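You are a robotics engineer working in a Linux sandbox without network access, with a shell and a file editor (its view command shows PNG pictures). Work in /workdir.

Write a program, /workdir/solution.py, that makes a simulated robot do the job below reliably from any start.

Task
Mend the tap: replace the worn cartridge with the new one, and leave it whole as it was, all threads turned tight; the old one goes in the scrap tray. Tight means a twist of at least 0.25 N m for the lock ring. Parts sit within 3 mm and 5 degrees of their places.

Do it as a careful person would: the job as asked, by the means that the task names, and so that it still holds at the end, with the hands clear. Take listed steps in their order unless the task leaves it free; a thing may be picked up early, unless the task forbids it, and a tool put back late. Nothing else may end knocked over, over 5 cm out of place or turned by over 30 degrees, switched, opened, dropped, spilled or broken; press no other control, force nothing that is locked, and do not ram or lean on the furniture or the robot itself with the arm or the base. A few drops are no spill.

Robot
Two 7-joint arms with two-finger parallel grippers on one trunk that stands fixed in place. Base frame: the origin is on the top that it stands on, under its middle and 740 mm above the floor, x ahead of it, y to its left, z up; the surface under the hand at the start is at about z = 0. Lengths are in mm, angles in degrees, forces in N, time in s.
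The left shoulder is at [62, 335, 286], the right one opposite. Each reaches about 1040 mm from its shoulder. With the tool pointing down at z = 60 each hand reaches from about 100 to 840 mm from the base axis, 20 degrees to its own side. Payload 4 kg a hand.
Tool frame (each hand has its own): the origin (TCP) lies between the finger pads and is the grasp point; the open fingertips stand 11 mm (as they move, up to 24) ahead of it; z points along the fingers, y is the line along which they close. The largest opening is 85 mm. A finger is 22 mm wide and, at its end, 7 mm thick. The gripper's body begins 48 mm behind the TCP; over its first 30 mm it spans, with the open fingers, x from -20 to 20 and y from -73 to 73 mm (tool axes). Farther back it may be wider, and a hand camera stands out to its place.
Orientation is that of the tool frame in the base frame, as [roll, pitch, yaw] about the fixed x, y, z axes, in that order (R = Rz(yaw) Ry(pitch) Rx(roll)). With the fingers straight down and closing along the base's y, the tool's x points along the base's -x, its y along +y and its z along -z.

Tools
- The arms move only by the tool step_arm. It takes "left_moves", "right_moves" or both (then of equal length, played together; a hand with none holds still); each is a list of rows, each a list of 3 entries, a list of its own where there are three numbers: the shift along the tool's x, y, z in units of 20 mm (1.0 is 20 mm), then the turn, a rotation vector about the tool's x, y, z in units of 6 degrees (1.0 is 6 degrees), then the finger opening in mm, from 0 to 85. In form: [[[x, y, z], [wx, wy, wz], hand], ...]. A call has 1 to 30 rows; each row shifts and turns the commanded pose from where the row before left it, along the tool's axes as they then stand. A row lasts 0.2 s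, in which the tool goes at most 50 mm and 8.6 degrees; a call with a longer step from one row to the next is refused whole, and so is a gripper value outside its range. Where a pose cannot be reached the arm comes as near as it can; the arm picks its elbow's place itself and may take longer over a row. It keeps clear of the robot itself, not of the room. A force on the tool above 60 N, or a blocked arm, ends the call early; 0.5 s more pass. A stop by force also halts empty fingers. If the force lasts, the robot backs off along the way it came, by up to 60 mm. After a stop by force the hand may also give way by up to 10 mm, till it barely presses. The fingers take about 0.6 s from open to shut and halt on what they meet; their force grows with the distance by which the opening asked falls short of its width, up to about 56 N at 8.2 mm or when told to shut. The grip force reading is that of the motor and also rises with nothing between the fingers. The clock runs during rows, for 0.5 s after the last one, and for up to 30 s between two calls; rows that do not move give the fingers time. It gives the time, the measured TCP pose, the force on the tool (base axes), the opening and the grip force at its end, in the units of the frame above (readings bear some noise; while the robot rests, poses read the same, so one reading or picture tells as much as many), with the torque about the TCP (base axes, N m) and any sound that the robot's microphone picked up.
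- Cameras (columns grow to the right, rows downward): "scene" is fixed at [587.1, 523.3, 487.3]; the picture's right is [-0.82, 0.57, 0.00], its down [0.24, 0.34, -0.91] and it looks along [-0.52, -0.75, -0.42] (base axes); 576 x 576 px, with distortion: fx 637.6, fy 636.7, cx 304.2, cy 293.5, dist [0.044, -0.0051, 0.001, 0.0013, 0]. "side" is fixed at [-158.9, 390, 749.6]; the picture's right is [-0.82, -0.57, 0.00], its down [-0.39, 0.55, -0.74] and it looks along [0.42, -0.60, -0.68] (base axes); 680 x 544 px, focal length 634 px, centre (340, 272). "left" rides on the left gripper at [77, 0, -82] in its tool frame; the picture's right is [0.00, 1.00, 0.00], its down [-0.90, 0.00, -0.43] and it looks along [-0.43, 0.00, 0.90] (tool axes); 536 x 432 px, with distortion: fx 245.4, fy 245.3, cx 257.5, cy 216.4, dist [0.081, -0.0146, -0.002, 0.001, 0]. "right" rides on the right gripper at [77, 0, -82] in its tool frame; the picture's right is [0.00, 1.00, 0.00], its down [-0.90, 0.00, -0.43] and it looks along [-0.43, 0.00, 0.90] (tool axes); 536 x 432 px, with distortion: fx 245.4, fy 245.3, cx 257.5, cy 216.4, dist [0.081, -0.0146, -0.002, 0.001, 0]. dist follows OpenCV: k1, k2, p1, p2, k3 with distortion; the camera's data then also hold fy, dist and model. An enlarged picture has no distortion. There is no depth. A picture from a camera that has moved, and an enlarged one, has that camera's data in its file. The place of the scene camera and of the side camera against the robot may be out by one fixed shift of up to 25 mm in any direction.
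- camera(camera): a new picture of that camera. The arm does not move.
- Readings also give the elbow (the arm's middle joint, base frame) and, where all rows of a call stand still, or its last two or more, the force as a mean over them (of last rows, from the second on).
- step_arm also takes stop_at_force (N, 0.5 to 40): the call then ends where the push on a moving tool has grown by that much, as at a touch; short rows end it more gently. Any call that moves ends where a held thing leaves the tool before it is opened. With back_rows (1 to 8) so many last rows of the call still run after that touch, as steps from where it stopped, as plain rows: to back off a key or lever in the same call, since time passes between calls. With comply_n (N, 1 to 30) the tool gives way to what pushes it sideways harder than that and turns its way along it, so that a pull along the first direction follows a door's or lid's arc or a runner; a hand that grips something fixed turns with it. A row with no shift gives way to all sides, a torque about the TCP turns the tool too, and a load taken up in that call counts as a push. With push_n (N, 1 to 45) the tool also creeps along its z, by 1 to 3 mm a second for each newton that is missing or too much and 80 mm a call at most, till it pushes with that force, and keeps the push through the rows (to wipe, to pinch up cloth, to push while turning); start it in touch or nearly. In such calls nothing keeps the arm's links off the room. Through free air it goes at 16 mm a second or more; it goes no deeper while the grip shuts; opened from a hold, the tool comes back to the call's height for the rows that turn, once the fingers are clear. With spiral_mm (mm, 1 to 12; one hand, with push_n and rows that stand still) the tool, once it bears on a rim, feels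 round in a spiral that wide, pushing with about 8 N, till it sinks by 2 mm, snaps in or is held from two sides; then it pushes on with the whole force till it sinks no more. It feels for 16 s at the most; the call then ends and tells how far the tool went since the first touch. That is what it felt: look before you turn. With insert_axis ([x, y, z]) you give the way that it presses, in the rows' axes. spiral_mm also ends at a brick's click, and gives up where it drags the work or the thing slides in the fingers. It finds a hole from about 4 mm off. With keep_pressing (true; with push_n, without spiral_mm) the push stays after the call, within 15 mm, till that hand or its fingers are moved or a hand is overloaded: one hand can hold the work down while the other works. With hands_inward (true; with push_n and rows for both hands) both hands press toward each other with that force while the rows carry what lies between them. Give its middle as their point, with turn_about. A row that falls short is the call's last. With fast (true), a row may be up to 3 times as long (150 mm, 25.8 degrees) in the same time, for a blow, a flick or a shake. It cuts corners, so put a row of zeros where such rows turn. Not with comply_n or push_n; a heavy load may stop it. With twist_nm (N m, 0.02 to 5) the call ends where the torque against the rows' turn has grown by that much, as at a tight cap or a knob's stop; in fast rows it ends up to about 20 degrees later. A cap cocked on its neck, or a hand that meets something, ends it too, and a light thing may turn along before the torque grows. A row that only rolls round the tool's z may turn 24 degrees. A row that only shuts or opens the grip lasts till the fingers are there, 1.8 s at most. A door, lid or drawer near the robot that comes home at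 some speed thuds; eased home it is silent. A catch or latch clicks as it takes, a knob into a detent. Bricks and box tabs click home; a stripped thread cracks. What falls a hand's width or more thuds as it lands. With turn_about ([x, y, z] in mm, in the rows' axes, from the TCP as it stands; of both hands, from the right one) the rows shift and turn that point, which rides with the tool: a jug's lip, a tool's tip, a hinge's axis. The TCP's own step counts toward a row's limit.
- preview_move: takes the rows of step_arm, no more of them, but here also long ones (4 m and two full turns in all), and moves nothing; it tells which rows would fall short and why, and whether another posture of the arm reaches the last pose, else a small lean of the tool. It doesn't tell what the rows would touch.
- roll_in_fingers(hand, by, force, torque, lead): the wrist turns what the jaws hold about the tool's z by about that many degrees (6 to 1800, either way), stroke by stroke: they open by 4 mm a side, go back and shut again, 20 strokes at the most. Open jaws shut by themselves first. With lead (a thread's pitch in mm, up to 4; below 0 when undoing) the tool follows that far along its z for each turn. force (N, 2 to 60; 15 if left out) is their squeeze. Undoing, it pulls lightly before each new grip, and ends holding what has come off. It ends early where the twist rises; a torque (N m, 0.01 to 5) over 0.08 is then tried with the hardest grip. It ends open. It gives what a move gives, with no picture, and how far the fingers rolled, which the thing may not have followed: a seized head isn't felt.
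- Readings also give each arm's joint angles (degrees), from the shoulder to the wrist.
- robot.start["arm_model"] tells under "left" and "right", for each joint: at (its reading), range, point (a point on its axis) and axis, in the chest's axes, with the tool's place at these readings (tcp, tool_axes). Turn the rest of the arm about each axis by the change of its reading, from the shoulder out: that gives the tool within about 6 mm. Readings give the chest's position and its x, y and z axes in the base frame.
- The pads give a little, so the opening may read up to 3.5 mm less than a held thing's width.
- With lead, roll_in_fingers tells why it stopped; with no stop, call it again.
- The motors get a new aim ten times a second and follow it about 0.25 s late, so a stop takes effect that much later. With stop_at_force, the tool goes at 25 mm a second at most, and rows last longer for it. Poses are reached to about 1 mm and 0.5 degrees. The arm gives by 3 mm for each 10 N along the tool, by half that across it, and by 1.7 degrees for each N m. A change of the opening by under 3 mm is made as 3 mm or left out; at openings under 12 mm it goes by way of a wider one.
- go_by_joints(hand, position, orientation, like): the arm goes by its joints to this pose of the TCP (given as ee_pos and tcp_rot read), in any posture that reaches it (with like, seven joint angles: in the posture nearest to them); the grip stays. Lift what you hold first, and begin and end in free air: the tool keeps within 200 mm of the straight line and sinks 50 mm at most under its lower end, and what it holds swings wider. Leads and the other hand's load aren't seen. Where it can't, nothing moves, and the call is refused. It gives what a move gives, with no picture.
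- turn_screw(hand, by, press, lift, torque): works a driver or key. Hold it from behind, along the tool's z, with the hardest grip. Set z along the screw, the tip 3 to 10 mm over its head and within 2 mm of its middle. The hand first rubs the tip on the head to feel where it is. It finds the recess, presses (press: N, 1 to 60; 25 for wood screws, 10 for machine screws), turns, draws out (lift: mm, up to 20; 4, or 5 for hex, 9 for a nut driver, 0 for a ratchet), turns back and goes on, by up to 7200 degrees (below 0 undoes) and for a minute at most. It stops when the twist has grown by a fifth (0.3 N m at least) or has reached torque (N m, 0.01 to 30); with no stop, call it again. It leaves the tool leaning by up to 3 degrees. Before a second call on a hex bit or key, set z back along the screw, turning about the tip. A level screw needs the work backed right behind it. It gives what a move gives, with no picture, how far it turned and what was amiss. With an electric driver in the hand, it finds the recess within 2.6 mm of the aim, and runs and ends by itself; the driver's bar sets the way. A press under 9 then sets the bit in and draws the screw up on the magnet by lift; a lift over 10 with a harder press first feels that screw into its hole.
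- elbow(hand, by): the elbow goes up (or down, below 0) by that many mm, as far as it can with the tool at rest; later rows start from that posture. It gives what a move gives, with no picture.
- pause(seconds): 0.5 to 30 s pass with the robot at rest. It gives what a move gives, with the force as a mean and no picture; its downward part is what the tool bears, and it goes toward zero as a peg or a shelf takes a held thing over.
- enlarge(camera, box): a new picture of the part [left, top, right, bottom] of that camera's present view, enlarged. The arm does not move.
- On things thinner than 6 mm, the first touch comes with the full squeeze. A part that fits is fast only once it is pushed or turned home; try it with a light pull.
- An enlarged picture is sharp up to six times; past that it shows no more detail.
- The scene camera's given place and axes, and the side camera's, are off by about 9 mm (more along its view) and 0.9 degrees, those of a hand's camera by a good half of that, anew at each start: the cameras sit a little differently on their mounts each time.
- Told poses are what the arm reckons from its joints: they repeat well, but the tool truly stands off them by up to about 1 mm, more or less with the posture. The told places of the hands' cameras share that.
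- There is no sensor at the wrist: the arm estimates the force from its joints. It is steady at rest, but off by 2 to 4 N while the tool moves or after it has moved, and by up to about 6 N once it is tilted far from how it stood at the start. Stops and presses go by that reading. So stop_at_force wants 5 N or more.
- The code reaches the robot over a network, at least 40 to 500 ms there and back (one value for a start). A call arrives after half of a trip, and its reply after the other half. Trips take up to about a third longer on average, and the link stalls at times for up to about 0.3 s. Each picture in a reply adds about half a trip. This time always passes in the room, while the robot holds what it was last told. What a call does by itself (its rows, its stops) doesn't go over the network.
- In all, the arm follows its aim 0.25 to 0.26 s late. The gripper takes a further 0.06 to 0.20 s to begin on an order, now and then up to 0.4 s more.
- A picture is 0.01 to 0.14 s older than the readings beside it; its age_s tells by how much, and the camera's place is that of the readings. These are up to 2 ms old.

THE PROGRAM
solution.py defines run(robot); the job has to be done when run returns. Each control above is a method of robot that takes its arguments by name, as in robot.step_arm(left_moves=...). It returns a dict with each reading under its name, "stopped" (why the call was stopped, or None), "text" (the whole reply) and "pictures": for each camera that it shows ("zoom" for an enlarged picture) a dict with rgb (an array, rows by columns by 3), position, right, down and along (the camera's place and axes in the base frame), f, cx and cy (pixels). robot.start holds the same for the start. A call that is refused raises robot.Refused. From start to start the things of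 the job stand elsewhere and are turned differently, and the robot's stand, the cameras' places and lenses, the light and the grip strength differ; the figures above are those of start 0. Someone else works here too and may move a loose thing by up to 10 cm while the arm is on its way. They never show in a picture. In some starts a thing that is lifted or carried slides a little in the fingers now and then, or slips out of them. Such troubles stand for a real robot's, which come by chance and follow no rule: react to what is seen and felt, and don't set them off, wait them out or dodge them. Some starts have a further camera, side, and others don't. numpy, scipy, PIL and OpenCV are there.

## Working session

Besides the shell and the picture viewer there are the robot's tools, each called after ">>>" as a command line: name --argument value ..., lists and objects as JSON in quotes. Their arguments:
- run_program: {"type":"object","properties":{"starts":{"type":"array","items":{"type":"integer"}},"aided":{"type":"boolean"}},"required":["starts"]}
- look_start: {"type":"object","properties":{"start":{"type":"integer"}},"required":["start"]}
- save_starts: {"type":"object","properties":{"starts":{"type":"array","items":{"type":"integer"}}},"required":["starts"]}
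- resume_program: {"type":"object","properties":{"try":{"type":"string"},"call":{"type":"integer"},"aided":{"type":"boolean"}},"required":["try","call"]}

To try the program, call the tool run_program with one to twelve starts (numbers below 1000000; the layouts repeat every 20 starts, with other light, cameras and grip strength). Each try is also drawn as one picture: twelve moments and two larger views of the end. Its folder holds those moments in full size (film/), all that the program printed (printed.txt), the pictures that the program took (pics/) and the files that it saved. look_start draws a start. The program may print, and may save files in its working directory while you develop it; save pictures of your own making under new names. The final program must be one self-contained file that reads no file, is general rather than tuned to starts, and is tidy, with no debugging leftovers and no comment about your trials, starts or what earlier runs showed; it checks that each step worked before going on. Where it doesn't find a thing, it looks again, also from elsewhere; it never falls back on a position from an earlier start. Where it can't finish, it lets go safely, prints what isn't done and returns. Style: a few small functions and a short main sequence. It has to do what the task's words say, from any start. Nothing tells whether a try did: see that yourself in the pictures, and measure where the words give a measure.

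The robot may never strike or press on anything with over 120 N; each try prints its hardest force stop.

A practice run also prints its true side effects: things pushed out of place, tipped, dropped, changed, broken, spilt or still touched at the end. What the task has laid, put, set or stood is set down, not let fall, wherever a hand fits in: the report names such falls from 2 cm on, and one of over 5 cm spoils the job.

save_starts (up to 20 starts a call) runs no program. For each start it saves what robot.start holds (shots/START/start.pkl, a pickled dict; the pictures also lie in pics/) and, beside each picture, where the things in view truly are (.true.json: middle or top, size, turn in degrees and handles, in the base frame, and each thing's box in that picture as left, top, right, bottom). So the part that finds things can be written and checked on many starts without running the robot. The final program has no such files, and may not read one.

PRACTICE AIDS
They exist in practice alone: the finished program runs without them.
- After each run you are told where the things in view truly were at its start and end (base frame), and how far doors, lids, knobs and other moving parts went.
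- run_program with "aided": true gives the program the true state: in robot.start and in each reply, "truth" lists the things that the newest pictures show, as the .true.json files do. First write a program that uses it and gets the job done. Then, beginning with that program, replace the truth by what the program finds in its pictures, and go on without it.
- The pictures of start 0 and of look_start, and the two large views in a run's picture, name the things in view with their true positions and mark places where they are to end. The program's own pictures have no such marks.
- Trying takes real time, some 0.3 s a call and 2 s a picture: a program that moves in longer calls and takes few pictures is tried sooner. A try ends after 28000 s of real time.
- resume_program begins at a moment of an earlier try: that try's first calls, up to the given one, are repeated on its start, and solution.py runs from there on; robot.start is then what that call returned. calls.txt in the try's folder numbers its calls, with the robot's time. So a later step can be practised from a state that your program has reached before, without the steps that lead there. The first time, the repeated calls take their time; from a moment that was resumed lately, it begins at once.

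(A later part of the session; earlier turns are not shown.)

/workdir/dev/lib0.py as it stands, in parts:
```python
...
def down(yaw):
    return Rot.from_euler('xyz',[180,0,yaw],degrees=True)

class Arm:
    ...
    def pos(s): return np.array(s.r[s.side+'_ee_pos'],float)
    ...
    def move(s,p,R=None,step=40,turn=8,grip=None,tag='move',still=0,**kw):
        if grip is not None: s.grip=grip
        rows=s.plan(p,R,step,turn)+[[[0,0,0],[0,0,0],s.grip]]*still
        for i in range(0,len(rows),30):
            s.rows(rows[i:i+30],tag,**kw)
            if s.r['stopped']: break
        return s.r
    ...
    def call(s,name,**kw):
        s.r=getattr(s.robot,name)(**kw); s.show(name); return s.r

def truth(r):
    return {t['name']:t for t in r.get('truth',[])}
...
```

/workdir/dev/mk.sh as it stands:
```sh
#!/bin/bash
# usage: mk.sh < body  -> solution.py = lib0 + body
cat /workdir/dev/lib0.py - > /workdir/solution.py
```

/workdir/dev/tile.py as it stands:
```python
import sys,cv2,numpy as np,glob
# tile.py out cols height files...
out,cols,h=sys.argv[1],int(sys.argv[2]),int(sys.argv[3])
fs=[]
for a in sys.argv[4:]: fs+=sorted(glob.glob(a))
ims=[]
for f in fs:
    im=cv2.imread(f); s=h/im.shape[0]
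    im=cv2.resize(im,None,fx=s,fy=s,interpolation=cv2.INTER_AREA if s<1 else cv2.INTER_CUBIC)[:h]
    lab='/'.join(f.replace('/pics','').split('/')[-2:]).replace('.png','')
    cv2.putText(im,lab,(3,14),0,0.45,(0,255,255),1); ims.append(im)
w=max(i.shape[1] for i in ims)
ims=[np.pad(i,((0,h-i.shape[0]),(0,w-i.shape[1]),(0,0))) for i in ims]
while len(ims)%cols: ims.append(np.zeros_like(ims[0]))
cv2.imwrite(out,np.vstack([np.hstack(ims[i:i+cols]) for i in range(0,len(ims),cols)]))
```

>>> run_program --starts '[0,1,2,3,4,5,6,7,8,9,10,19]' --aided true

```text
start 0: the program ran to its end; ended at 41 s after 30 calls; force stops 0; side effects: none; picture: runs/016_start0/film.png
truly, at the start (base frame, mm): new cartridge middle [117.0, -151.0, 36.0], turned 156.0 degrees; dome cover middle [240.0, -100.0, 110.0], turned -90.0 degrees; tap lever middle [240.0, -66.0, 144.0], turned -90.0 degrees; faucet scrap top [220.0, 145.0, 4.0], turned -90.0 degrees; leaflet middle [512.0, -49.0, 133.0], turned -84.0 degrees; tap body middle [240.0, -72.0, 55.0], turned -90.0 degrees; scrap tray middle [220.0, 145.0, 15.0], turned -90.0 degrees
truly, at the end (base frame, mm): new cartridge middle [117.0, -151.0, 36.0], turned 156.0 degrees; dome cover middle [240.0, -100.0, 110.0], turned -90.0 degrees; tap lever middle [240.0, -66.0, 144.0], turned -90.0 degrees; faucet scrap top [220.0, 145.0, 4.0], turned -90.0 degrees; tap body middle [240.0, -72.0, 55.0], turned -90.0 degrees; leaflet middle [512.0, -49.0, 133.0], turned -84.0 degrees; scrap tray middle [220.0, 145.0, 15.0], turned -90.0 degrees
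at [240.5 -99.5 147.7] [-179.9, 0.3, -90.4] [170.9, -43.8, 89.1, 129.4, 51.0, 63.1, 158.5]
grip 54.4 pull [(-10.6, 0.0, 110.0), (-14.2, 0.1, 110.0), (-17.6, 0.1, 110.0), (-1.9, 5.3, 110.0)] pop
top at 175.5
push [(22.9, 175.2), (25.7, 175.1), (28.2, 175.1), (29.2, 174.3)] snap

start 1: the program ran to its end; ended at 42 s after 34 calls; force stops 0; side effects: none; picture: runs/016_start1/film.png
truly, at the start (base frame, mm): new cartridge middle [140.0, -98.0, 36.0], turned 88.0 degrees; dome cover middle [290.0, 50.0, 110.0], turned -90.0 degrees; tap lever middle [290.0, 84.0, 144.0], turned -90.0 degrees; faucet scrap top [270.0, 295.0, 4.0], turned -90.0 degrees; leaflet middle [513.0, 62.0, 133.0], turned -93.0 degrees; tap body middle [290.0, 78.0, 55.0], turned -90.0 degrees; scrap tray middle [270.0, 295.0, 15.0], turned -90.0 degrees
truly, at the end (base frame, mm): new cartridge middle [140.0, -98.0, 36.0], turned 88.0 degrees; dome cover middle [290.0, 49.0, 110.0], turned -90.0 degrees; tap lever middle [290.0, 83.0, 144.0], turned -91.0 degrees; faucet scrap top [270.0, 295.0, 4.0], turned -90.0 degrees; tap body middle [290.0, 77.0, 55.0], turned -90.0 degrees; leaflet middle [513.0, 62.0, 133.0], turned -93.0 degrees; scrap tray middle [270.0, 295.0, 15.0], turned -90.0 degrees
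at [290.5  50.1 148.2] [-180.0, 0.2, -90.1] [16.8, 56.4, -80.3, 99.2, 57.5, 76.7, 160.7]
grip 59.1 pull [(-12.9, 0.7, 110.0), (-12.7, 0.7, 110.0), (-14.7, 0.7, 110.0), (-2.3, 10.4, 110.0)] pop
top at 174.8
push [(17.8, 174.5), (20.1, 174.5), (22.6, 174.4), (23.5, 173.9)] snap

start 2: the program ran to its end; ended at 43 s after 31 calls; force stops 0; side effects: none; picture: runs/016_start2/film.png
truly, at the start (base frame, mm): new cartridge middle [7.0, -183.0, 36.0], turned -43.0 degrees; dome cover middle [190.0, -50.0, 110.0], turned -90.0 degrees; tap lever middle [190.0, -16.0, 144.0], turned -90.0 degrees; faucet scrap top [170.0, 195.0, 4.0], turned -90.0 degrees; leaflet middle [487.0, -97.0, 133.0], turned -78.0 degrees; small enamel tin middle [600.0, -570.0, 36.0], turned -77.0 degrees
truly, at the end (base frame, mm): new cartridge middle [7.0, -183.0, 36.0], turned -43.0 degrees; dome cover middle [190.0, -51.0, 110.0], turned -90.0 degrees; tap lever middle [189.0, -17.0, 144.0], turned -88.0 degrees; faucet scrap top [170.0, 195.0, 4.0], turned -90.0 degrees; tap body middle [190.0, -23.0, 55.0], turned -90.0 degrees; scrap tray middle [170.0, 195.0, 15.0], turned -90.0 degrees; leaflet middle [487.0, -97.0, 133.0], turned -78.0 degrees
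at [189.8 -50.  148.5] [179.8, 0.1, -90.2] [10.4, 46.7, -87.8, 123.3, 52.5, 66.3, 145.1]
grip 42.7 pull [(-13.8, 0.8, 110.0), (-17.1, 0.8, 110.0), (-20.3, 0.9, 110.0), (-6.8, 9.6, 110.0)] pop
top at 175.6
push [(20.9, 175.3), (23.6, 175.3), (26.2, 175.2), (28.1, 174.2)] snap

start 3: the program ran to its end; ended at 43 s after 33 calls; force stops 0; side effects: none; picture: runs/016_start3/film.png
truly, at the start (base frame, mm): new cartridge middle [172.0, 71.0, 36.0], turned 109.0 degrees; dome cover middle [290.0, 50.0, 110.0], turned -90.0 degrees; tap lever middle [290.0, 84.0, 144.0], turned -90.0 degrees; faucet scrap top [270.0, 295.0, 4.0], turned -90.0 degrees; leaflet middle [522.0, 46.0, 133.0], turned -106.0 degrees; tap body middle [290.0, 78.0, 55.0], turned -90.0 degrees; scrap tray middle [270.0, 295.0, 15.0], turned -90.0 degrees
truly, at the end (base frame, mm): new cartridge middle [172.0, 71.0, 36.0], turned 109.0 degrees; dome cover middle [290.0, 50.0, 110.0], turned -90.0 degrees; tap lever middle [290.0, 84.0, 144.0], turned -90.0 degrees; faucet scrap top [270.0, 295.0, 4.0], turned -90.0 degrees; tap body middle [290.0, 78.0, 55.0], turned -90.0 degrees; leaflet middle [522.0, 46.0, 133.0], turned -106.0 degrees; scrap tray middle [270.0, 295.0, 15.0], turned -90.0 degrees
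at [289.7  49.8 148.6] [-180.0, 0.1, -90.0] [16.9, 56.2, -80.2, 99.2, 57.2, 76.7, 160.8]
grip 55.7 pull [(-9.7, 0.8, 110.0), (-13.1, 0.8, 110.0), (-16.1, 0.8, 110.0), (-2.6, 9.7, 110.0)] pop
top at 175.5
push [(24.1, 175.1), (26.2, 175.1), (26.0, 175.0), (28.5, 174.3)] snap

start 4: the program ran to its end; ended at 50 s after 39 calls; force stops 0; side effects: none; picture: runs/016_start4/film.png
truly, at the start (base frame, mm): new cartridge middle [386.0, -212.0, 36.0], turned 88.0 degrees; dome cover middle [290.0, -50.0, 110.0], turned -90.0 degrees; tap lever middle [290.0, -16.0, 144.0], turned -90.0 degrees; faucet scrap top [270.0, 195.0, 4.0], turned -90.0 degrees; leaflet middle [571.0, -15.0, 133.0], turned -102.0 degrees; tap body middle [290.0, -22.0, 55.0], turned -90.0 degrees; scrap tray middle [270.0, 195.0, 15.0], turned -90.0 degrees
truly, at the end (base frame, mm): new cartridge middle [386.0, -212.0, 36.0], turned 88.0 degrees; dome cover middle [290.0, -51.0, 110.0], turned -90.0 degrees; tap lever middle [291.0, -17.0, 144.0], turned -91.0 degrees; faucet scrap top [270.0, 195.0, 4.0], turned -90.0 degrees; tap body middle [290.0, -23.0, 55.0], turned -90.0 degrees; leaflet middle [571.0, -15.0, 133.0], turned -102.0 degrees; scrap tray middle [270.0, 195.0, 15.0], turned -90.0 degrees
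at [290.4 -49.9 148.2] [-179.8, 0.3, -89.8] [1.1, 57.7, -91.4, 114.5, 59.9, 78.2, 157.3]
grip 51.0 pull [(-17.9, 0.3, 110.0), (-20.0, 0.3, 110.0), (-20.3, 0.2, 110.0), (-3.5, 10.1, 110.0)] pop
top at 175.1
push [(30.5, 174.8), (32.7, 174.7), (35.1, 174.7), (38.6, 174.6)] snap

start 5: the program ran to its end; ended at 41 s after 29 calls; force stops 0; side effects: none; picture: runs/016_start5/film.png
truly, at the start (base frame, mm): new cartridge middle [250.0, -394.0, 36.0], turned -110.0 degrees; dome cover middle [240.0, -150.0, 110.0], turned -90.0 degrees; tap lever middle [240.0, -116.0, 144.0], turned -90.0 degrees; faucet scrap top [220.0, 95.0, 4.0], turned -90.0 degrees; leaflet middle [521.0, -97.0, 133.0], turned -96.0 degrees; small enamel tin middle [650.0, -670.0, 36.0], turned -77.0 degrees; tap body middle [240.0, -122.0, 55.0], turned -90.0 degrees
truly, at the end (base frame, mm): new cartridge middle [250.0, -394.0, 36.0], turned -110.0 degrees; dome cover middle [240.0, -150.0, 110.0], turned -90.0 degrees; tap lever middle [240.0, -116.0, 144.0], turned -90.0 degrees; faucet scrap top [220.0, 95.0, 4.0], turned -90.0 degrees; tap body middle [240.0, -122.0, 55.0], turned -90.0 degrees; leaflet middle [521.0, -97.0, 133.0], turned -96.0 degrees; scrap tray middle [220.0, 95.0, 15.0], turned -90.0 degrees
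at [ 240.  -149.9  147.6] [179.9, 0.2, -90.2] [38.7, 8.2, -6.4, 133.2, 1.2, 38.6, -136.2]
grip 51.1 pull [(-10.3, -0.1, 110.0), (-13.7, -0.1, 110.0), (-17.0, -0.1, 110.0), (-1.8, 5.6, 110.0)] pop
top at 175.6
push [(19.8, 175.3), (22.5, 175.3), (24.9, 175.2), (24.0, 174.1)] snap

start 6: the program ran to its end; ended at 47 s after 47 calls; force stops 0; side effects: none; picture: runs/016_start6/film.png
truly, at the start (base frame, mm): new cartridge middle [278.0, -189.0, 36.0], turned 61.0 degrees; dome cover middle [290.0, 0.0, 110.0], turned -90.0 degrees; tap lever middle [290.0, 34.0, 144.0], turned -90.0 degrees; faucet scrap top [270.0, 245.0, 4.0], turned -90.0 degrees; leaflet middle [550.0, -25.0, 133.0], turned -86.0 degrees; scrap tray middle [270.0, 245.0, 15.0], turned -90.0 degrees; tap body middle [290.0, 28.0, 55.0], turned -90.0 degrees
truly, at the end (base frame, mm): new cartridge middle [278.0, -189.0, 36.0], turned 61.0 degrees; lock ring middle [289.0, -4.0, 107.0], turned -90.0 degrees; dome cover middle [289.0, -4.0, 110.0], turned -90.0 degrees; tap lever middle [289.0, 37.0, 122.0], turned -102.0 degrees; worn cartridge middle [290.0, -4.0, 105.0], turned -90.0 degrees; faucet scrap top [270.0, 245.0, 4.0], turned -90.0 degrees; tap body middle [289.0, 24.0, 55.0], turned -90.0 degrees; leaflet middle [550.0, -25.0, 133.0], turned -86.0 degrees; scrap tray middle [270.0, 245.0, 15.0], turned -90.0 degrees
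at [289.4  -0.5 147.8] [180.0, 0.0, -89.7] [9.4, 54.9, -83.6, 107.1, 57.2, 75.1, 160.3]
grip 47.9 pull [(-22.2, 0.7, 110.0), (-24.3, 1.6, 112.0), (-26.9, 2.6, 112.0), (-5.9, 12.3, 110.0)] pop
top at 196.2
push [(41.5, 195.7), (43.7, 195.7), (46.3, 195.7), (48.6, 195.6)] None

start 7: the program ran to its end; ended at 38 s after 31 calls; force stops 0; side effects: none; picture: runs/016_start7/film.png
truly, at the start (base frame, mm): new cartridge middle [165.0, -271.0, 36.0], turned -163.0 degrees; dome cover middle [290.0, -150.0, 110.0], turned -90.0 degrees; tap lever middle [290.0, -116.0, 144.0], turned -90.0 degrees; faucet scrap top [270.0, 95.0, 4.0], turned -90.0 degrees; leaflet middle [561.0, -145.0, 133.0], turned -81.0 degrees; tap body middle [290.0, -122.0, 55.0], turned -90.0 degrees; scrap tray middle [270.0, 95.0, 15.0], turned -90.0 degrees
truly, at the end (base frame, mm): new cartridge middle [165.0, -271.0, 36.0], turned -163.0 degrees; dome cover middle [290.0, -150.0, 110.0], turned -90.0 degrees; tap lever middle [290.0, -116.0, 144.0], turned -90.0 degrees; faucet scrap top [270.0, 95.0, 4.0], turned -90.0 degrees; tap body middle [290.0, -122.0, 55.0], turned -90.0 degrees; leaflet middle [561.0, -145.0, 133.0], turned -81.0 degrees; scrap tray middle [270.0, 95.0, 15.0], turned -90.0 degrees
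at [ 289.3 -150.7  147.7] [-180.0, 0.3, -90.1] [62.2, 12.5, 29.1, 128.7, -9.6, 40.6, -116.4]
grip 43.7 pull [(-10.1, 0.2, 110.0), (-13.6, 0.2, 110.0), (-16.9, 0.2, 110.0), (-2.4, 6.6, 110.0)] pop
top at 175.6
push [(25.1, 175.4), (27.9, 175.2), (27.8, 175.2), (30.5, 174.4)] snap

start 8: the program ran to its end; ended at 41 s after 32 calls; force stops 0; side effects: none; picture: runs/016_start8/film.png
truly, at the start (base frame, mm): new cartridge middle [256.0, -310.0, 36.0], turned -26.0 degrees; dome cover middle [240.0, -150.0, 110.0], turned -90.0 degrees; tap lever middle [240.0, -116.0, 144.0], turned -90.0 degrees; faucet scrap top [220.0, 95.0, 4.0], turned -90.0 degrees; leaflet middle [451.0, -51.0, 133.0], turned -90.0 degrees; tap body middle [240.0, -122.0, 55.0], turned -90.0 degrees
truly, at the end (base frame, mm): new cartridge middle [256.0, -310.0, 36.0], turned -26.0 degrees; dome cover middle [240.0, -150.0, 110.0], turned -90.0 degrees; tap lever middle [239.0, -116.0, 144.0], turned -89.0 degrees; faucet scrap top [220.0, 95.0, 4.0], turned -90.0 degrees; tap body middle [240.0, -122.0, 55.0], turned -90.0 degrees; leaflet middle [451.0, -51.0, 133.0], turned -90.0 degrees; scrap tray middle [220.0, 95.0, 15.0], turned -90.0 degrees
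at [ 239.7 -150.2  147.4] [-179.8, -0.2, -90.1] [21.7, 9.5, -26.2, 132.8, 7.1, 38.9, -143.2]
grip 50.3 pull [(-10.8, -0.4, 110.0), (-14.1, -0.4, 110.0), (-17.3, -0.4, 110.0), (-2.7, 7.3, 110.0)] pop
top at 176.0
push [(26.5, 175.7), (29.3, 175.6), (32.1, 175.6), (33.6, 174.8)] snap

start 9: the program ran to its end; ended at 40 s after 33 calls; force stops 0; side effects: none; picture: runs/016_start9/film.png
truly, at the start (base frame, mm): new cartridge middle [209.0, -233.0, 36.0], turned 121.0 degrees; dome cover middle [290.0, -50.0, 110.0], turned -90.0 degrees; tap lever middle [290.0, -16.0, 144.0], turned -90.0 degrees; faucet scrap top [270.0, 195.0, 4.0], turned -90.0 degrees; leaflet middle [531.0, 50.0, 133.0], turned -93.0 degrees; tap body middle [290.0, -22.0, 55.0], turned -90.0 degrees; scrap tray middle [270.0, 195.0, 15.0], turned -90.0 degrees
truly, at the end (base frame, mm): new cartridge middle [209.0, -233.0, 36.0], turned 121.0 degrees; dome cover middle [290.0, -50.0, 110.0], turned -90.0 degrees; tap lever middle [290.0, -16.0, 144.0], turned -90.0 degrees; faucet scrap top [270.0, 195.0, 4.0], turned -90.0 degrees; tap body middle [290.0, -22.0, 55.0], turned -90.0 degrees; leaflet middle [531.0, 50.0, 133.0], turned -93.0 degrees; scrap tray middle [270.0, 195.0, 15.0], turned -90.0 degrees
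at [290.3 -50.  148. ] [179.9, -0.1, -89.7] [1.4, 57.8, -91.2, 114.1, 59.7, 78.4, 157.7]
grip 49.1 pull [(-13.3, 0.3, 110.0), (-16.6, 0.3, 110.0), (-20.0, 0.3, 110.0), (-2.6, 9.9, 110.0)] pop
top at 175.5
push [(24.4, 175.2), (26.9, 175.2), (29.1, 175.1), (30.6, 175.0)] snap

start 10: the program ran to its end; ended at 39 s after 25 calls; force stops 0; side effects: none; picture: runs/016_start10/film.png
truly, at the start (base frame, mm): new cartridge middle [78.0, -175.0, 36.0], turned 115.0 degrees; dome cover middle [240.0, -100.0, 110.0], turned -90.0 degrees; tap lever middle [240.0, -66.0, 144.0], turned -90.0 degrees; faucet scrap top [220.0, 145.0, 4.0], turned -90.0 degrees; leaflet middle [508.0, -186.0, 133.0], turned -93.0 degrees; tap body middle [240.0, -72.0, 55.0], turned -90.0 degrees
truly, at the end (base frame, mm): new cartridge middle [78.0, -175.0, 36.0], turned 115.0 degrees; dome cover middle [240.0, -100.0, 110.0], turned -90.0 degrees; tap lever middle [240.0, -66.0, 144.0], turned -90.0 degrees; faucet scrap top [220.0, 145.0, 4.0], turned -90.0 degrees; tap body middle [240.0, -72.0, 55.0], turned -90.0 degrees; leaflet middle [508.0, -186.0, 133.0], turned -93.0 degrees; scrap tray middle [220.0, 145.0, 15.0], turned -90.0 degrees
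at [240.5 -99.4 148. ] [-179.8, 0.2, -90.1] [171.0, -43.4, 89.5, 129.3, 50.7, 62.7, 159.2]
grip 49.2 pull [(-3.2, 0.2, 110.0), (-5.7, 0.2, 110.0), (-8.6, 0.2, 110.0), (-2.7, 4.7, 110.0)] pop
top at 175.7
push [(11.3, 175.5), (13.7, 175.4), (16.6, 175.4), (16.7, 174.2)] snap

start 19: the program ran to its end; ended at 45 s after 31 calls; force stops 0; side effects: none; picture: runs/016_start19/film.png
truly, at the start (base frame, mm): new cartridge middle [83.0, -154.0, 36.0], turned 92.0 degrees; dome cover middle [190.0, -150.0, 110.0], turned -90.0 degrees; tap lever middle [190.0, -116.0, 144.0], turned -90.0 degrees; faucet scrap top [170.0, 95.0, 4.0], turned -90.0 degrees; leaflet middle [419.0, -16.0, 133.0], turned -84.0 degrees; small enamel tin middle [600.0, -670.0, 36.0], turned -77.0 degrees; tap body middle [190.0, -122.0, 55.0], turned -90.0 degrees
truly, at the end (base frame, mm): new cartridge middle [83.0, -154.0, 36.0], turned 92.0 degrees; dome cover middle [190.0, -150.0, 110.0], turned -90.0 degrees; tap lever middle [190.0, -116.0, 144.0], turned -90.0 degrees; faucet scrap top [170.0, 95.0, 4.0], turned -90.0 degrees; tap body middle [190.0, -122.0, 55.0], turned -90.0 degrees; leaflet middle [419.0, -16.0, 133.0], turned -84.0 degrees; scrap tray middle [170.0, 95.0, 15.0], turned -90.0 degrees
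at [ 189.1 -150.2  148.3] [179.9, 0.2, -90.0] [40.0, 4.3, -14.5, 137.9, 1.4, 37.9, -145.6]
grip 43.8 pull [(-13.6, 0.8, 110.0), (-17.2, 0.8, 110.0), (-20.4, 0.8, 110.0), (-2.5, 8.7, 110.0)] pop
top at 175.5
push [(19.8, 175.2), (22.6, 175.2), (25.4, 175.1), (26.2, 174.4)] snap
```

```bash
cd /workdir; cat > dev/kin.py <<'EOF'
class Kin:
    def __init__(s, start, side):
        m = start['arm_model'][side]
        s.at = np.array(m['at']); s.lim = np.array(m['range'])
        s.pt = np.array(m['point']) + start['chest position']; s.ax = np.array(m['axis'])
        s.ax /= np.linalg.norm(s.ax,axis=1)[:,None]
        s.tcp = np.array(m['tcp']) + start['chest position']; s.R0 = Rot.from_matrix(np.array(m['tool_axes']).T)
    def fk(s, q):
        R, t = Rot.identity(), np.zeros(3); P=[]; A=[]
        for p, a, d in zip(s.pt, s.ax, np.radians(q - s.at)):
            P.append(R.apply(p)+t); A.append(R.apply(a))
            r = Rot.from_rotvec(a*d)
            t = t + R.apply(p - r.apply(p)); R = R*r
        return R.apply(s.tcp)+t, R*s.R0, np.array(P), np.array(A)
    def ik(s, p, R, q):
        q=np.array(q,float); free=[0,1,3,4,5,6]
        for _ in range(60):
            t,Rt,P,A=s.fk(q)
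            e=np.r_[p-t,(R*Rt.inv()).as_rotvec()*300]
            if np.abs(e).max()<0.1: break
            J=np.c_[np.cross(A,t-P),A*300].T[:,free]
            dq=np.degrees(np.linalg.solve(J.T@J+100*np.eye(6),J.T@e))
            q[free]+=dq*min(1,20/np.abs(dq).max())
        return (q+180)%360-180, np.abs(e).max()
EOF
python3 - <<'EOF'
import pickle
exec(open('dev/lib0.py').read()); exec(open('dev/kin.py').read())
np.set_printoptions(precision=1,suppress=True)
s=pickle.load(open('shots/0/start.pkl','rb'))
for side in ('left','right'):
    k=Kin(s,side)
    t,R,P,A=k.fk(np.zeros(7)); print(side,t,R.as_euler('xyz',degrees=True)); print(P); print(A)
k=Kin(s,'right')
print(k.fk(np.array([9.4, 54.9, -83.6, 107.1, 57.2, 75.1, 160.3]))[0])
for p in [(290,0,148),(190,-150,148),(190,-150,120),(290,-330,23),(300,-330,23),(280,-330,68)]:
  for yaw in (-90,90):
    az=np.degrees(np.arctan2(p[1]+330,p[0]-60))
    print(p,yaw,az.round(),*k.ik(np.array(p),down(yaw),[az,20,0,110,0,50,yaw-az]))
EOF
```

```text
left [  60.   328.5 1330.5] [   0.   -0. -180.]
[[  60.   329.9  157.6]
 [  60.   335.2  285.9]
 [  60.   341.7  496.3]
 [  60.   335.3  706.6]
 [  60.   328.9  915.1]
 [  60.   328.7 1021. ]
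 [  60.   328.5 1188.5]]
[[ 0.  0. -1.]
 [-0.  1.  0.]
 [ 0. -0.  1.]
 [-0.  1. -0.]
 [ 0. -0.  1.]
 [-0.  1. -0.]
 [ 0.  0.  1.]]
right [  60.1 -328.7 1330.6] [  -0.    0. -180.]
[[  60.  -330.1  157.6]
 [  60.  -335.5  285.9]
 [  60.  -341.8  496.3]
 [  60.  -335.4  706.8]
 [  60.1 -329.1  915.3]
 [  60.1 -328.9 1021.1]
 [  60.1 -328.7 1188.5]]
[[ 0.  0.  1.]
 [-0.  1.  0.]
 [ 0. -0. -1.]
 [-0.  1. -0.]
 [-0.  0. -1.]
 [-0.  1. -0.]
 [ 0.  0. -1.]]
[289.    0.2 148.2]
(290, 0, 148) -90 55.0 [  54.9   24.     0.   108.6   -0.    47.4 -144.9] 0.00204863921335361
(290, 0, 148) 90 55.0 [ 54.9  24.    0.  108.6  -0.   47.4  35.1] 0.0020501540658105924
(190, -150, 148) -90 54.0 [  53.8    4.     0.   138.2   -0.    37.9 -143.8] 0.0044710143728821095
(190, -150, 148) 90 54.0 [ 53.8   4.    0.  138.2  -0.   37.9  36.2] 0.004468681329854007
(190, -150, 120) -90 54.0 [  53.8    8.9    0.   141.1   -0.    30.  -143.8] 0.006133095888799289
(190, -150, 120) 90 54.0 [ 53.8   8.9   0.  141.1  -0.   30.   36.2] 0.006149357105556419
(290, -330, 23) -90 0.0 [ -0.3  31.    0.  146.6  -0.    2.4 -89.7] 0.006388540605930508
(290, -330, 23) 90 0.0 [ -0.3  31.    0.  146.6  -0.    2.4  90.4] 0.006327974254789201
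(300, -330, 23) -90 0.0 [ -0.3  31.1   0.  144.8  -0.    4.1 -89.7] 0.002823037617069368
(300, -330, 23) 90 0.0 [ -0.3  31.1   0.  144.8  -0.    4.1  90.3] 0.002801880612706686
(280, -330, 68) -90 0.0 [ -0.3  19.7   0.  145.9  -0.   14.4 -89.7] 0.0010109579952258434
(280, -330, 68) 90 0.0 [ -0.3  19.7   0.  145.9  -0.   14.4  90.4] 0.001010038700204782
```

```bash
cd /workdir; dev/mk.sh <<'EOF'
import pickle
def tilted(yaw,tilt,az):
    a=np.radians(az)
    return Rot.from_rotvec(np.radians(tilt)*np.array([np.sin(a),-np.cos(a),0]))*down(yaw)
def run(robot):
    R=Arm(robot,'right'); L=Arm(robot,'left')
    T=truth(robot.start); c=np.array(T['dome cover']['centre'])
    L.move([L.pos[0],L.pos[1],430]); 
    r=L.call('go_by_joints',hand='left',position=[330,540,420],orientation=[180,0,150],like=[-38,10,0,80,0,90,-112]); print(r['left_joint angles'])
    R.r=L.r
    R.move([R.pos[0],R.pos[1],430])
    o=tilted(0,25.5,0).as_euler('xyz',degrees=True)
    r=R.call('go_by_joints',hand='right',position=[280,-100,450],orientation=list(o),like=[60,0,0,80,0,90,-60]); print(r['right_joint angles'])
    robot.camera(camera='right')
    R.move([280,-100,450],tilted(90,25.5,90)); print(R.r['right_joint angles'])
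    robot.camera(camera='right')
    print(robot.preview_move(right_moves=[[[0,0,20],[0,0,0],85]]))
    print(robot.preview_move(right_moves=[[[0,0,2],[0,0,0],85]]))
    R.move([c[0],c[1],300],down(90))
    tgt=np.array([c[0],c[1],200.])
    for ya in (90,0,-90):
        for i in range(5):
            R.move(tgt,down(ya),step=20)
        print(R.r['right_joint angles'])
    robot.camera(camera='scene');robot.camera(camera='side')
EOF
```

```text
(no output)
```

>>> run_program --starts '[16]' --aided true

```text
start 16: the program ran to its end; ended at 57 s after 27 calls; force stops 0; side effects: none; picture: runs/017_start16/film.png
truly, at the start (base frame, mm): new cartridge middle [123.0, -245.0, 36.0], turned -121.0 degrees; dome cover middle [240.0, 0.0, 110.0], turned -90.0 degrees; tap lever middle [240.0, 34.0, 144.0], turned -90.0 degrees; faucet scrap top [220.0, 245.0, 4.0], turned -90.0 degrees; leaflet middle [521.0, 75.0, 133.0], turned -93.0 degrees; tap body middle [240.0, 28.0, 55.0], turned -90.0 degrees; scrap tray middle [220.0, 245.0, 15.0], turned -90.0 degrees
truly, at the end (base frame, mm): new cartridge middle [123.0, -245.0, 36.0], turned -121.0 degrees; dome cover middle [240.0, 0.0, 110.0], turned -90.0 degrees; tap lever middle [240.0, 34.0, 144.0], turned -90.0 degrees; faucet scrap top [220.0, 245.0, 4.0], turned -90.0 degrees; tap body middle [240.0, 28.0, 55.0], turned -90.0 degrees; leaflet middle [521.0, 75.0, 133.0], turned -93.0 degrees; scrap tray middle [220.0, 245.0, 15.0], turned -90.0 degrees
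00.0, 108.0, 110.0], 'yaw': -90.0, 'tilt': 0, 'foot_top_z': [0.0, 110.0]}], 'pictures': {}}
move           t=35.2 right p=[239.0, -0.2, 299.5] rot=[179.9, 0.1, 90.1] F=[0.4, -0.7, -0.3] T=[0.1, -0.02, -0.02] op=85.2 gf=0.1 j7=32.1 
move           t=37.0 right p=[240.3, 0.3, 200.0] rot=[-180.0, 0.0, 90.1] F=[-0.9, -0.5, -0.2] T=[0.1, -0.14, -0.07] op=85.2 gf=0.0 j7=34.3 
move           t=38.1 right p=[240.6, 0.5, 200.3] rot=[179.9, -0.1, 90.1] F=[-1.0, -1.1, -0.1] T=[0.17, -0.14, -0.07] op=85.2 gf=0.0 j7=34.3 
move           t=39.1 right p=[239.8, -0.2, 200.3] rot=[179.9, -0.1, 89.6] F=[0.2, -0.4, -0.1] T=[0.11, 0.01, 0.01] op=85.2 gf=0.1 j7=33.8 
move           t=40.2 right p=[239.9, 0.1, 200.4] rot=[-179.7, 0.2, 90.1] F=[0.4, -0.2, 0.2] T=[0.04, -0.01, -0.04] op=85.2 gf=0.1 j7=34.5 
move           t=41.2 right p=[239.6, -0.7, 199.0] rot=[180.0, -0.1, 90.1] F=[-0.3, 0.2, 0.6] T=[-0.03, -0.06, -0.06] op=85.2 gf=0.1 j7=34.3 
[72.8, 16.3, 14.7, 109.3, -5.0, 55.0, 34.3]
move           t=44.5 right p=[240.0, 0.4, 200.7] rot=[-179.9, 0.0, -0.2] F=[-1.1, 0.1, -0.5] T=[-0.02, -0.12, 0.01] op=85.2 gf=0.0 j7=-49.0 
move           t=45.5 right p=[240.3, 0.2, 199.8] rot=[180.0, 0.0, 0.2] F=[-0.3, 0.6, -0.6] T=[-0.07, -0.07, 0.11] op=85.2 gf=0.1 j7=-48.5 
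move           t=46.6 right p=[240.2, 0.2, 199.9] rot=[180.0, 0.0, 0.2] F=[-0.3, 0.7, -0.3] T=[-0.08, -0.07, 0.11] op=85.2 gf=0.1 j7=-48.5 
move           t=47.6 right p=[240.0, -0.7, 200.0] rot=[180.0, 0.0, -0.3] F=[-0.5, -0.2, 0.1] T=[0.07, -0.12, 0.09] op=85.2 gf=0.1 j7=-48.1 
move           t=48.7 right p=[239.2, 0.0, 199.9] rot=[180.0, 0.0, -0.3] F=[-0.3, -1.2, -0.6] T=[0.14, -0.11, 0.03] op=85.2 gf=0.0 j7=-48.3 
[88.5, 17.8, 34.9, 109.6, -12.2, 56.3, -48.3]
move           t=51.9 right p=[240.6, 0.6, 200.5] rot=[-180.0, 0.1, -89.7] F=[-0.8, -0.4, -1.0] T=[0.16, -0.12, 0.03] op=85.2 gf=0.0 j7=-127.3 
move           t=53.1 right p=[240.0, -0.5, 199.5] rot=[-180.0, 0.1, -90.1] F=[-1.2, -0.4, -0.2] T=[0.11, -0.17, 0.06] op=85.2 gf=0.1 j7=-127.5 
move           t=54.1 right p=[240.1, -0.3, 200.5] rot=[-180.0, 0.0, -90.1] F=[-0.7, -0.4, -1.5] T=[0.06, -0.11, 0.04] op=85.2 gf=0.1 j7=-127.6 
move           t=55.2 right p=[240.0, 0.7, 199.4] rot=[-179.7, -0.4, -89.6] F=[-0.3, -0.7, -0.3] T=[0.12, -0.16, 0.03] op=85.2 gf=0.1 j7=-127.7 
move           t=56.2 right p=[240.3, 0.5, 200.4] rot=[-180.0, 0.0, -90.1] F=[0.1, -0.3, -0.8] T=[0.06, -0.08, 0.0] op=85.2 gf=0.0 j7=-127.7 
[103.0, 22.2, 56.1, 109.9, -21.5, 59.1, -127.7]
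```

```bash
cd /workdir; cat runs/017_start16/printed.txt | cut -c1-600| head -22; ls runs/017_start16/pics/*.png; python3 dev/tile.py v/a.png 2 500 $(ls runs/017_start16/pics/*.png | grep -v 000_)
```

```text
move           t=1.4 left p=[434.3, 151.1, 429.7] rot=[-179.9, 0.1, 180.0] F=[-0.1, 0.0, 0.6] T=[0.01, -0.09, -0.01] op=85.2 gf=0.1 j7=146.7 
go_by_joints   t=15.4 left p=[330.1, 539.9, 420.1] rot=[-179.9, -0.3, 150.1] F=[0.2, -0.4, 1.1] T=[0.23, -0.13, 0.12] op=85.2 gf=0.1 j7=-111.8 
[-34.4, 4.0, 3.9, 81.6, -0.1, 94.6, -111.8]
move           t=16.6 right p=[422.0, -181.1, 430.8] rot=[179.9, 0.0, -179.8] F=[0.4, -0.1, -1.3] T=[-0.15, 0.03, -0.08] op=85.2 gf=0.0 j7=143.9 
go_by_joints   t=28.1 right p=[280.0, -100.1, 450.2] rot=[179.9, -25.6, 0.1] F=[0.4, 0.2, -0.2] T=[-0.12, -0.03, 0.07] op=85.2 gf=0.0 j7=-62.7 
[39.7, -9.6, -22.8, 93.5, 19.0, 83.5, -62.7]
move           t=31.9 right p=[280.4, -99.8, 450.1] rot=[-179.9, -25.6, 89.9] F=[0.4, -0.3, -0.2] T=[0.0, 0.09, 0.02] op=85.2 gf=0.0 j7=56.1 
[64.4, -13.0, 30.1, 95.4, -14.7, 81.5, 56.1]
{'stopped': None, 'text': 'every row is in reach', 'every row is in reach': '', 'truth': [{'name': 'new cartridge', 'centre': [123.0, -245.0, 36.0], 'size': [35.0, 38.0, 71.0], 'yaw': -121.0, 'tilt': 0, 'foot_top_z': [0.0, 71.0]}, {'name': 'dome cover', 'centre': [240.0, 0.0, 110.0], 'size': [56.0, 56.0, 24.0], 'yaw': -90.0, 'tilt': 0, 'foot_top_z': [98.0, 122.0]}, {'name': 'tap lever', 'centre': [240.0, 34.0, 144.0], 'size': [115.0, 48.0, 37.0], 'yaw': -90.0, 'tilt': 0, 'foot_top_z': [125.0, 162.0]}, {'name': 'faucet scrap', 'top': [220.0, 245.0, 4.0], 'size': [104.0, 94.0], 'yaw': -90.0}, {'
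{'stopped': None, 'text': 'every row is in reach', 'every row is in reach': '', 'truth': [{'name': 'new cartridge', 'centre': [123.0, -245.0, 36.0], 'size': [35.0, 38.0, 71.0], 'yaw': -121.0, 'tilt': 0, 'foot_top_z': [0.0, 71.0]}, {'name': 'dome cover', 'centre': [240.0, 0.0, 110.0], 'size': [56.0, 56.0, 24.0], 'yaw': -90.0, 'tilt': 0, 'foot_top_z': [98.0, 122.0]}, {'name': 'tap lever', 'centre': [240.0, 34.0, 144.0], 'size': [115.0, 48.0, 37.0], 'yaw': -90.0, 'tilt': 0, 'foot_top_z': [125.0, 162.0]}, {'name': 'faucet scrap', 'top': [220.0, 245.0, 4.0], 'size': [104.0, 94.0], 'yaw': -90.0}, {'
move           t=35.2 right p=[239.0, -0.2, 299.5] rot=[179.9, 0.1, 90.1] F=[0.4, -0.7, -0.3] T=[0.1, -0.02, -0.02] op=85.2 gf=0.1 j7=32.1 
move           t=37.0 right p=[240.3, 0.3, 200.0] rot=[-180.0, 0.0, 90.1] F=[-0.9, -0.5, -0.2] T=[0.1, -0.14, -0.07] op=85.2 gf=0.0 j7=34.3 
move           t=38.1 right p=[240.6, 0.5, 200.3] rot=[179.9, -0.1, 90.1] F=[-1.0, -1.1, -0.1] T=[0.17, -0.14, -0.07] op=85.2 gf=0.0 j7=34.3 
move           t=39.1 right p=[239.8, -0.2, 200.3] rot=[179.9, -0.1, 89.6] F=[0.2, -0.4, -0.1] T=[0.11, 0.01, 0.01] op=85.2 gf=0.1 j7=33.8 
move           t=40.2 right p=[239.9, 0.1, 200.4] rot=[-179.7, 0.2, 90.1] F=[0.4, -0.2, 0.2] T=[0.04, -0.01, -0.04] op=85.2 gf=0.1 j7=34.5 
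move           t=41.2 right p=[239.6, -0.7, 199.0] rot=[180.0, -0.1, 90.1] F=[-0.3, 0.2, 0.6] T=[-0.03, -0.06, -0.06] op=85.2 gf=0.1 j7=34.3 
[72.8, 16.3, 14.7, 109.3, -5.0, 55.0, 34.3]
move           t=44.5 right p=[240.0, 0.4, 200.7] rot=[-179.9, 0.0, -0.2] F=[-1.1, 0.1, -0.5] T=[-0.02, -0.12, 0.01] op=85.2 gf=0.0 j7=-49.0 
move           t=45.5 right p=[240.3, 0.2, 199.8] rot=[180.0, 0.0, 0.2] F=[-0.3, 0.6, -0.6] T=[-0.07, -0.07, 0.11] op=85.2 gf=0.1 j7=-48.5 
move           t=46.6 right p=[240.2, 0.2, 199.9] rot=[180.0, 0.0, 0.2] F=[-0.3, 0.7, -0.3] T=[-0.08, -0.07, 0.11] op=85.2 gf=0.1 j7=-48.5 
move           t=47.6 right p=[240.0, -0.7, 200.0] rot=[180.0, 0.0, -0.3] F=[-0.5, -0.2, 0.1] T=[0.07, -0.12, 0.09] op=85.2 gf=0.1 j7=-48.1 
move           t=48.7 right p=[239.2, 0.0, 199.9] rot=[180.0, 0.0, -0.3] F=[-0.3, -1.2, -0.6] T=[0.14, -0.11, 0.03] op=85.2 gf=0.0 j7=-48.3 
runs/017_start16/pics/000_left.png
runs/017_start16/pics/000_right.png
runs/017_start16/pics/000_scene.png
runs/017_start16/pics/000_side.png
runs/017_start16/pics/007_right.png
runs/017_start16/pics/009_right.png
runs/017_start16/pics/032_scene.png
runs/017_start16/pics/033_side.png
```

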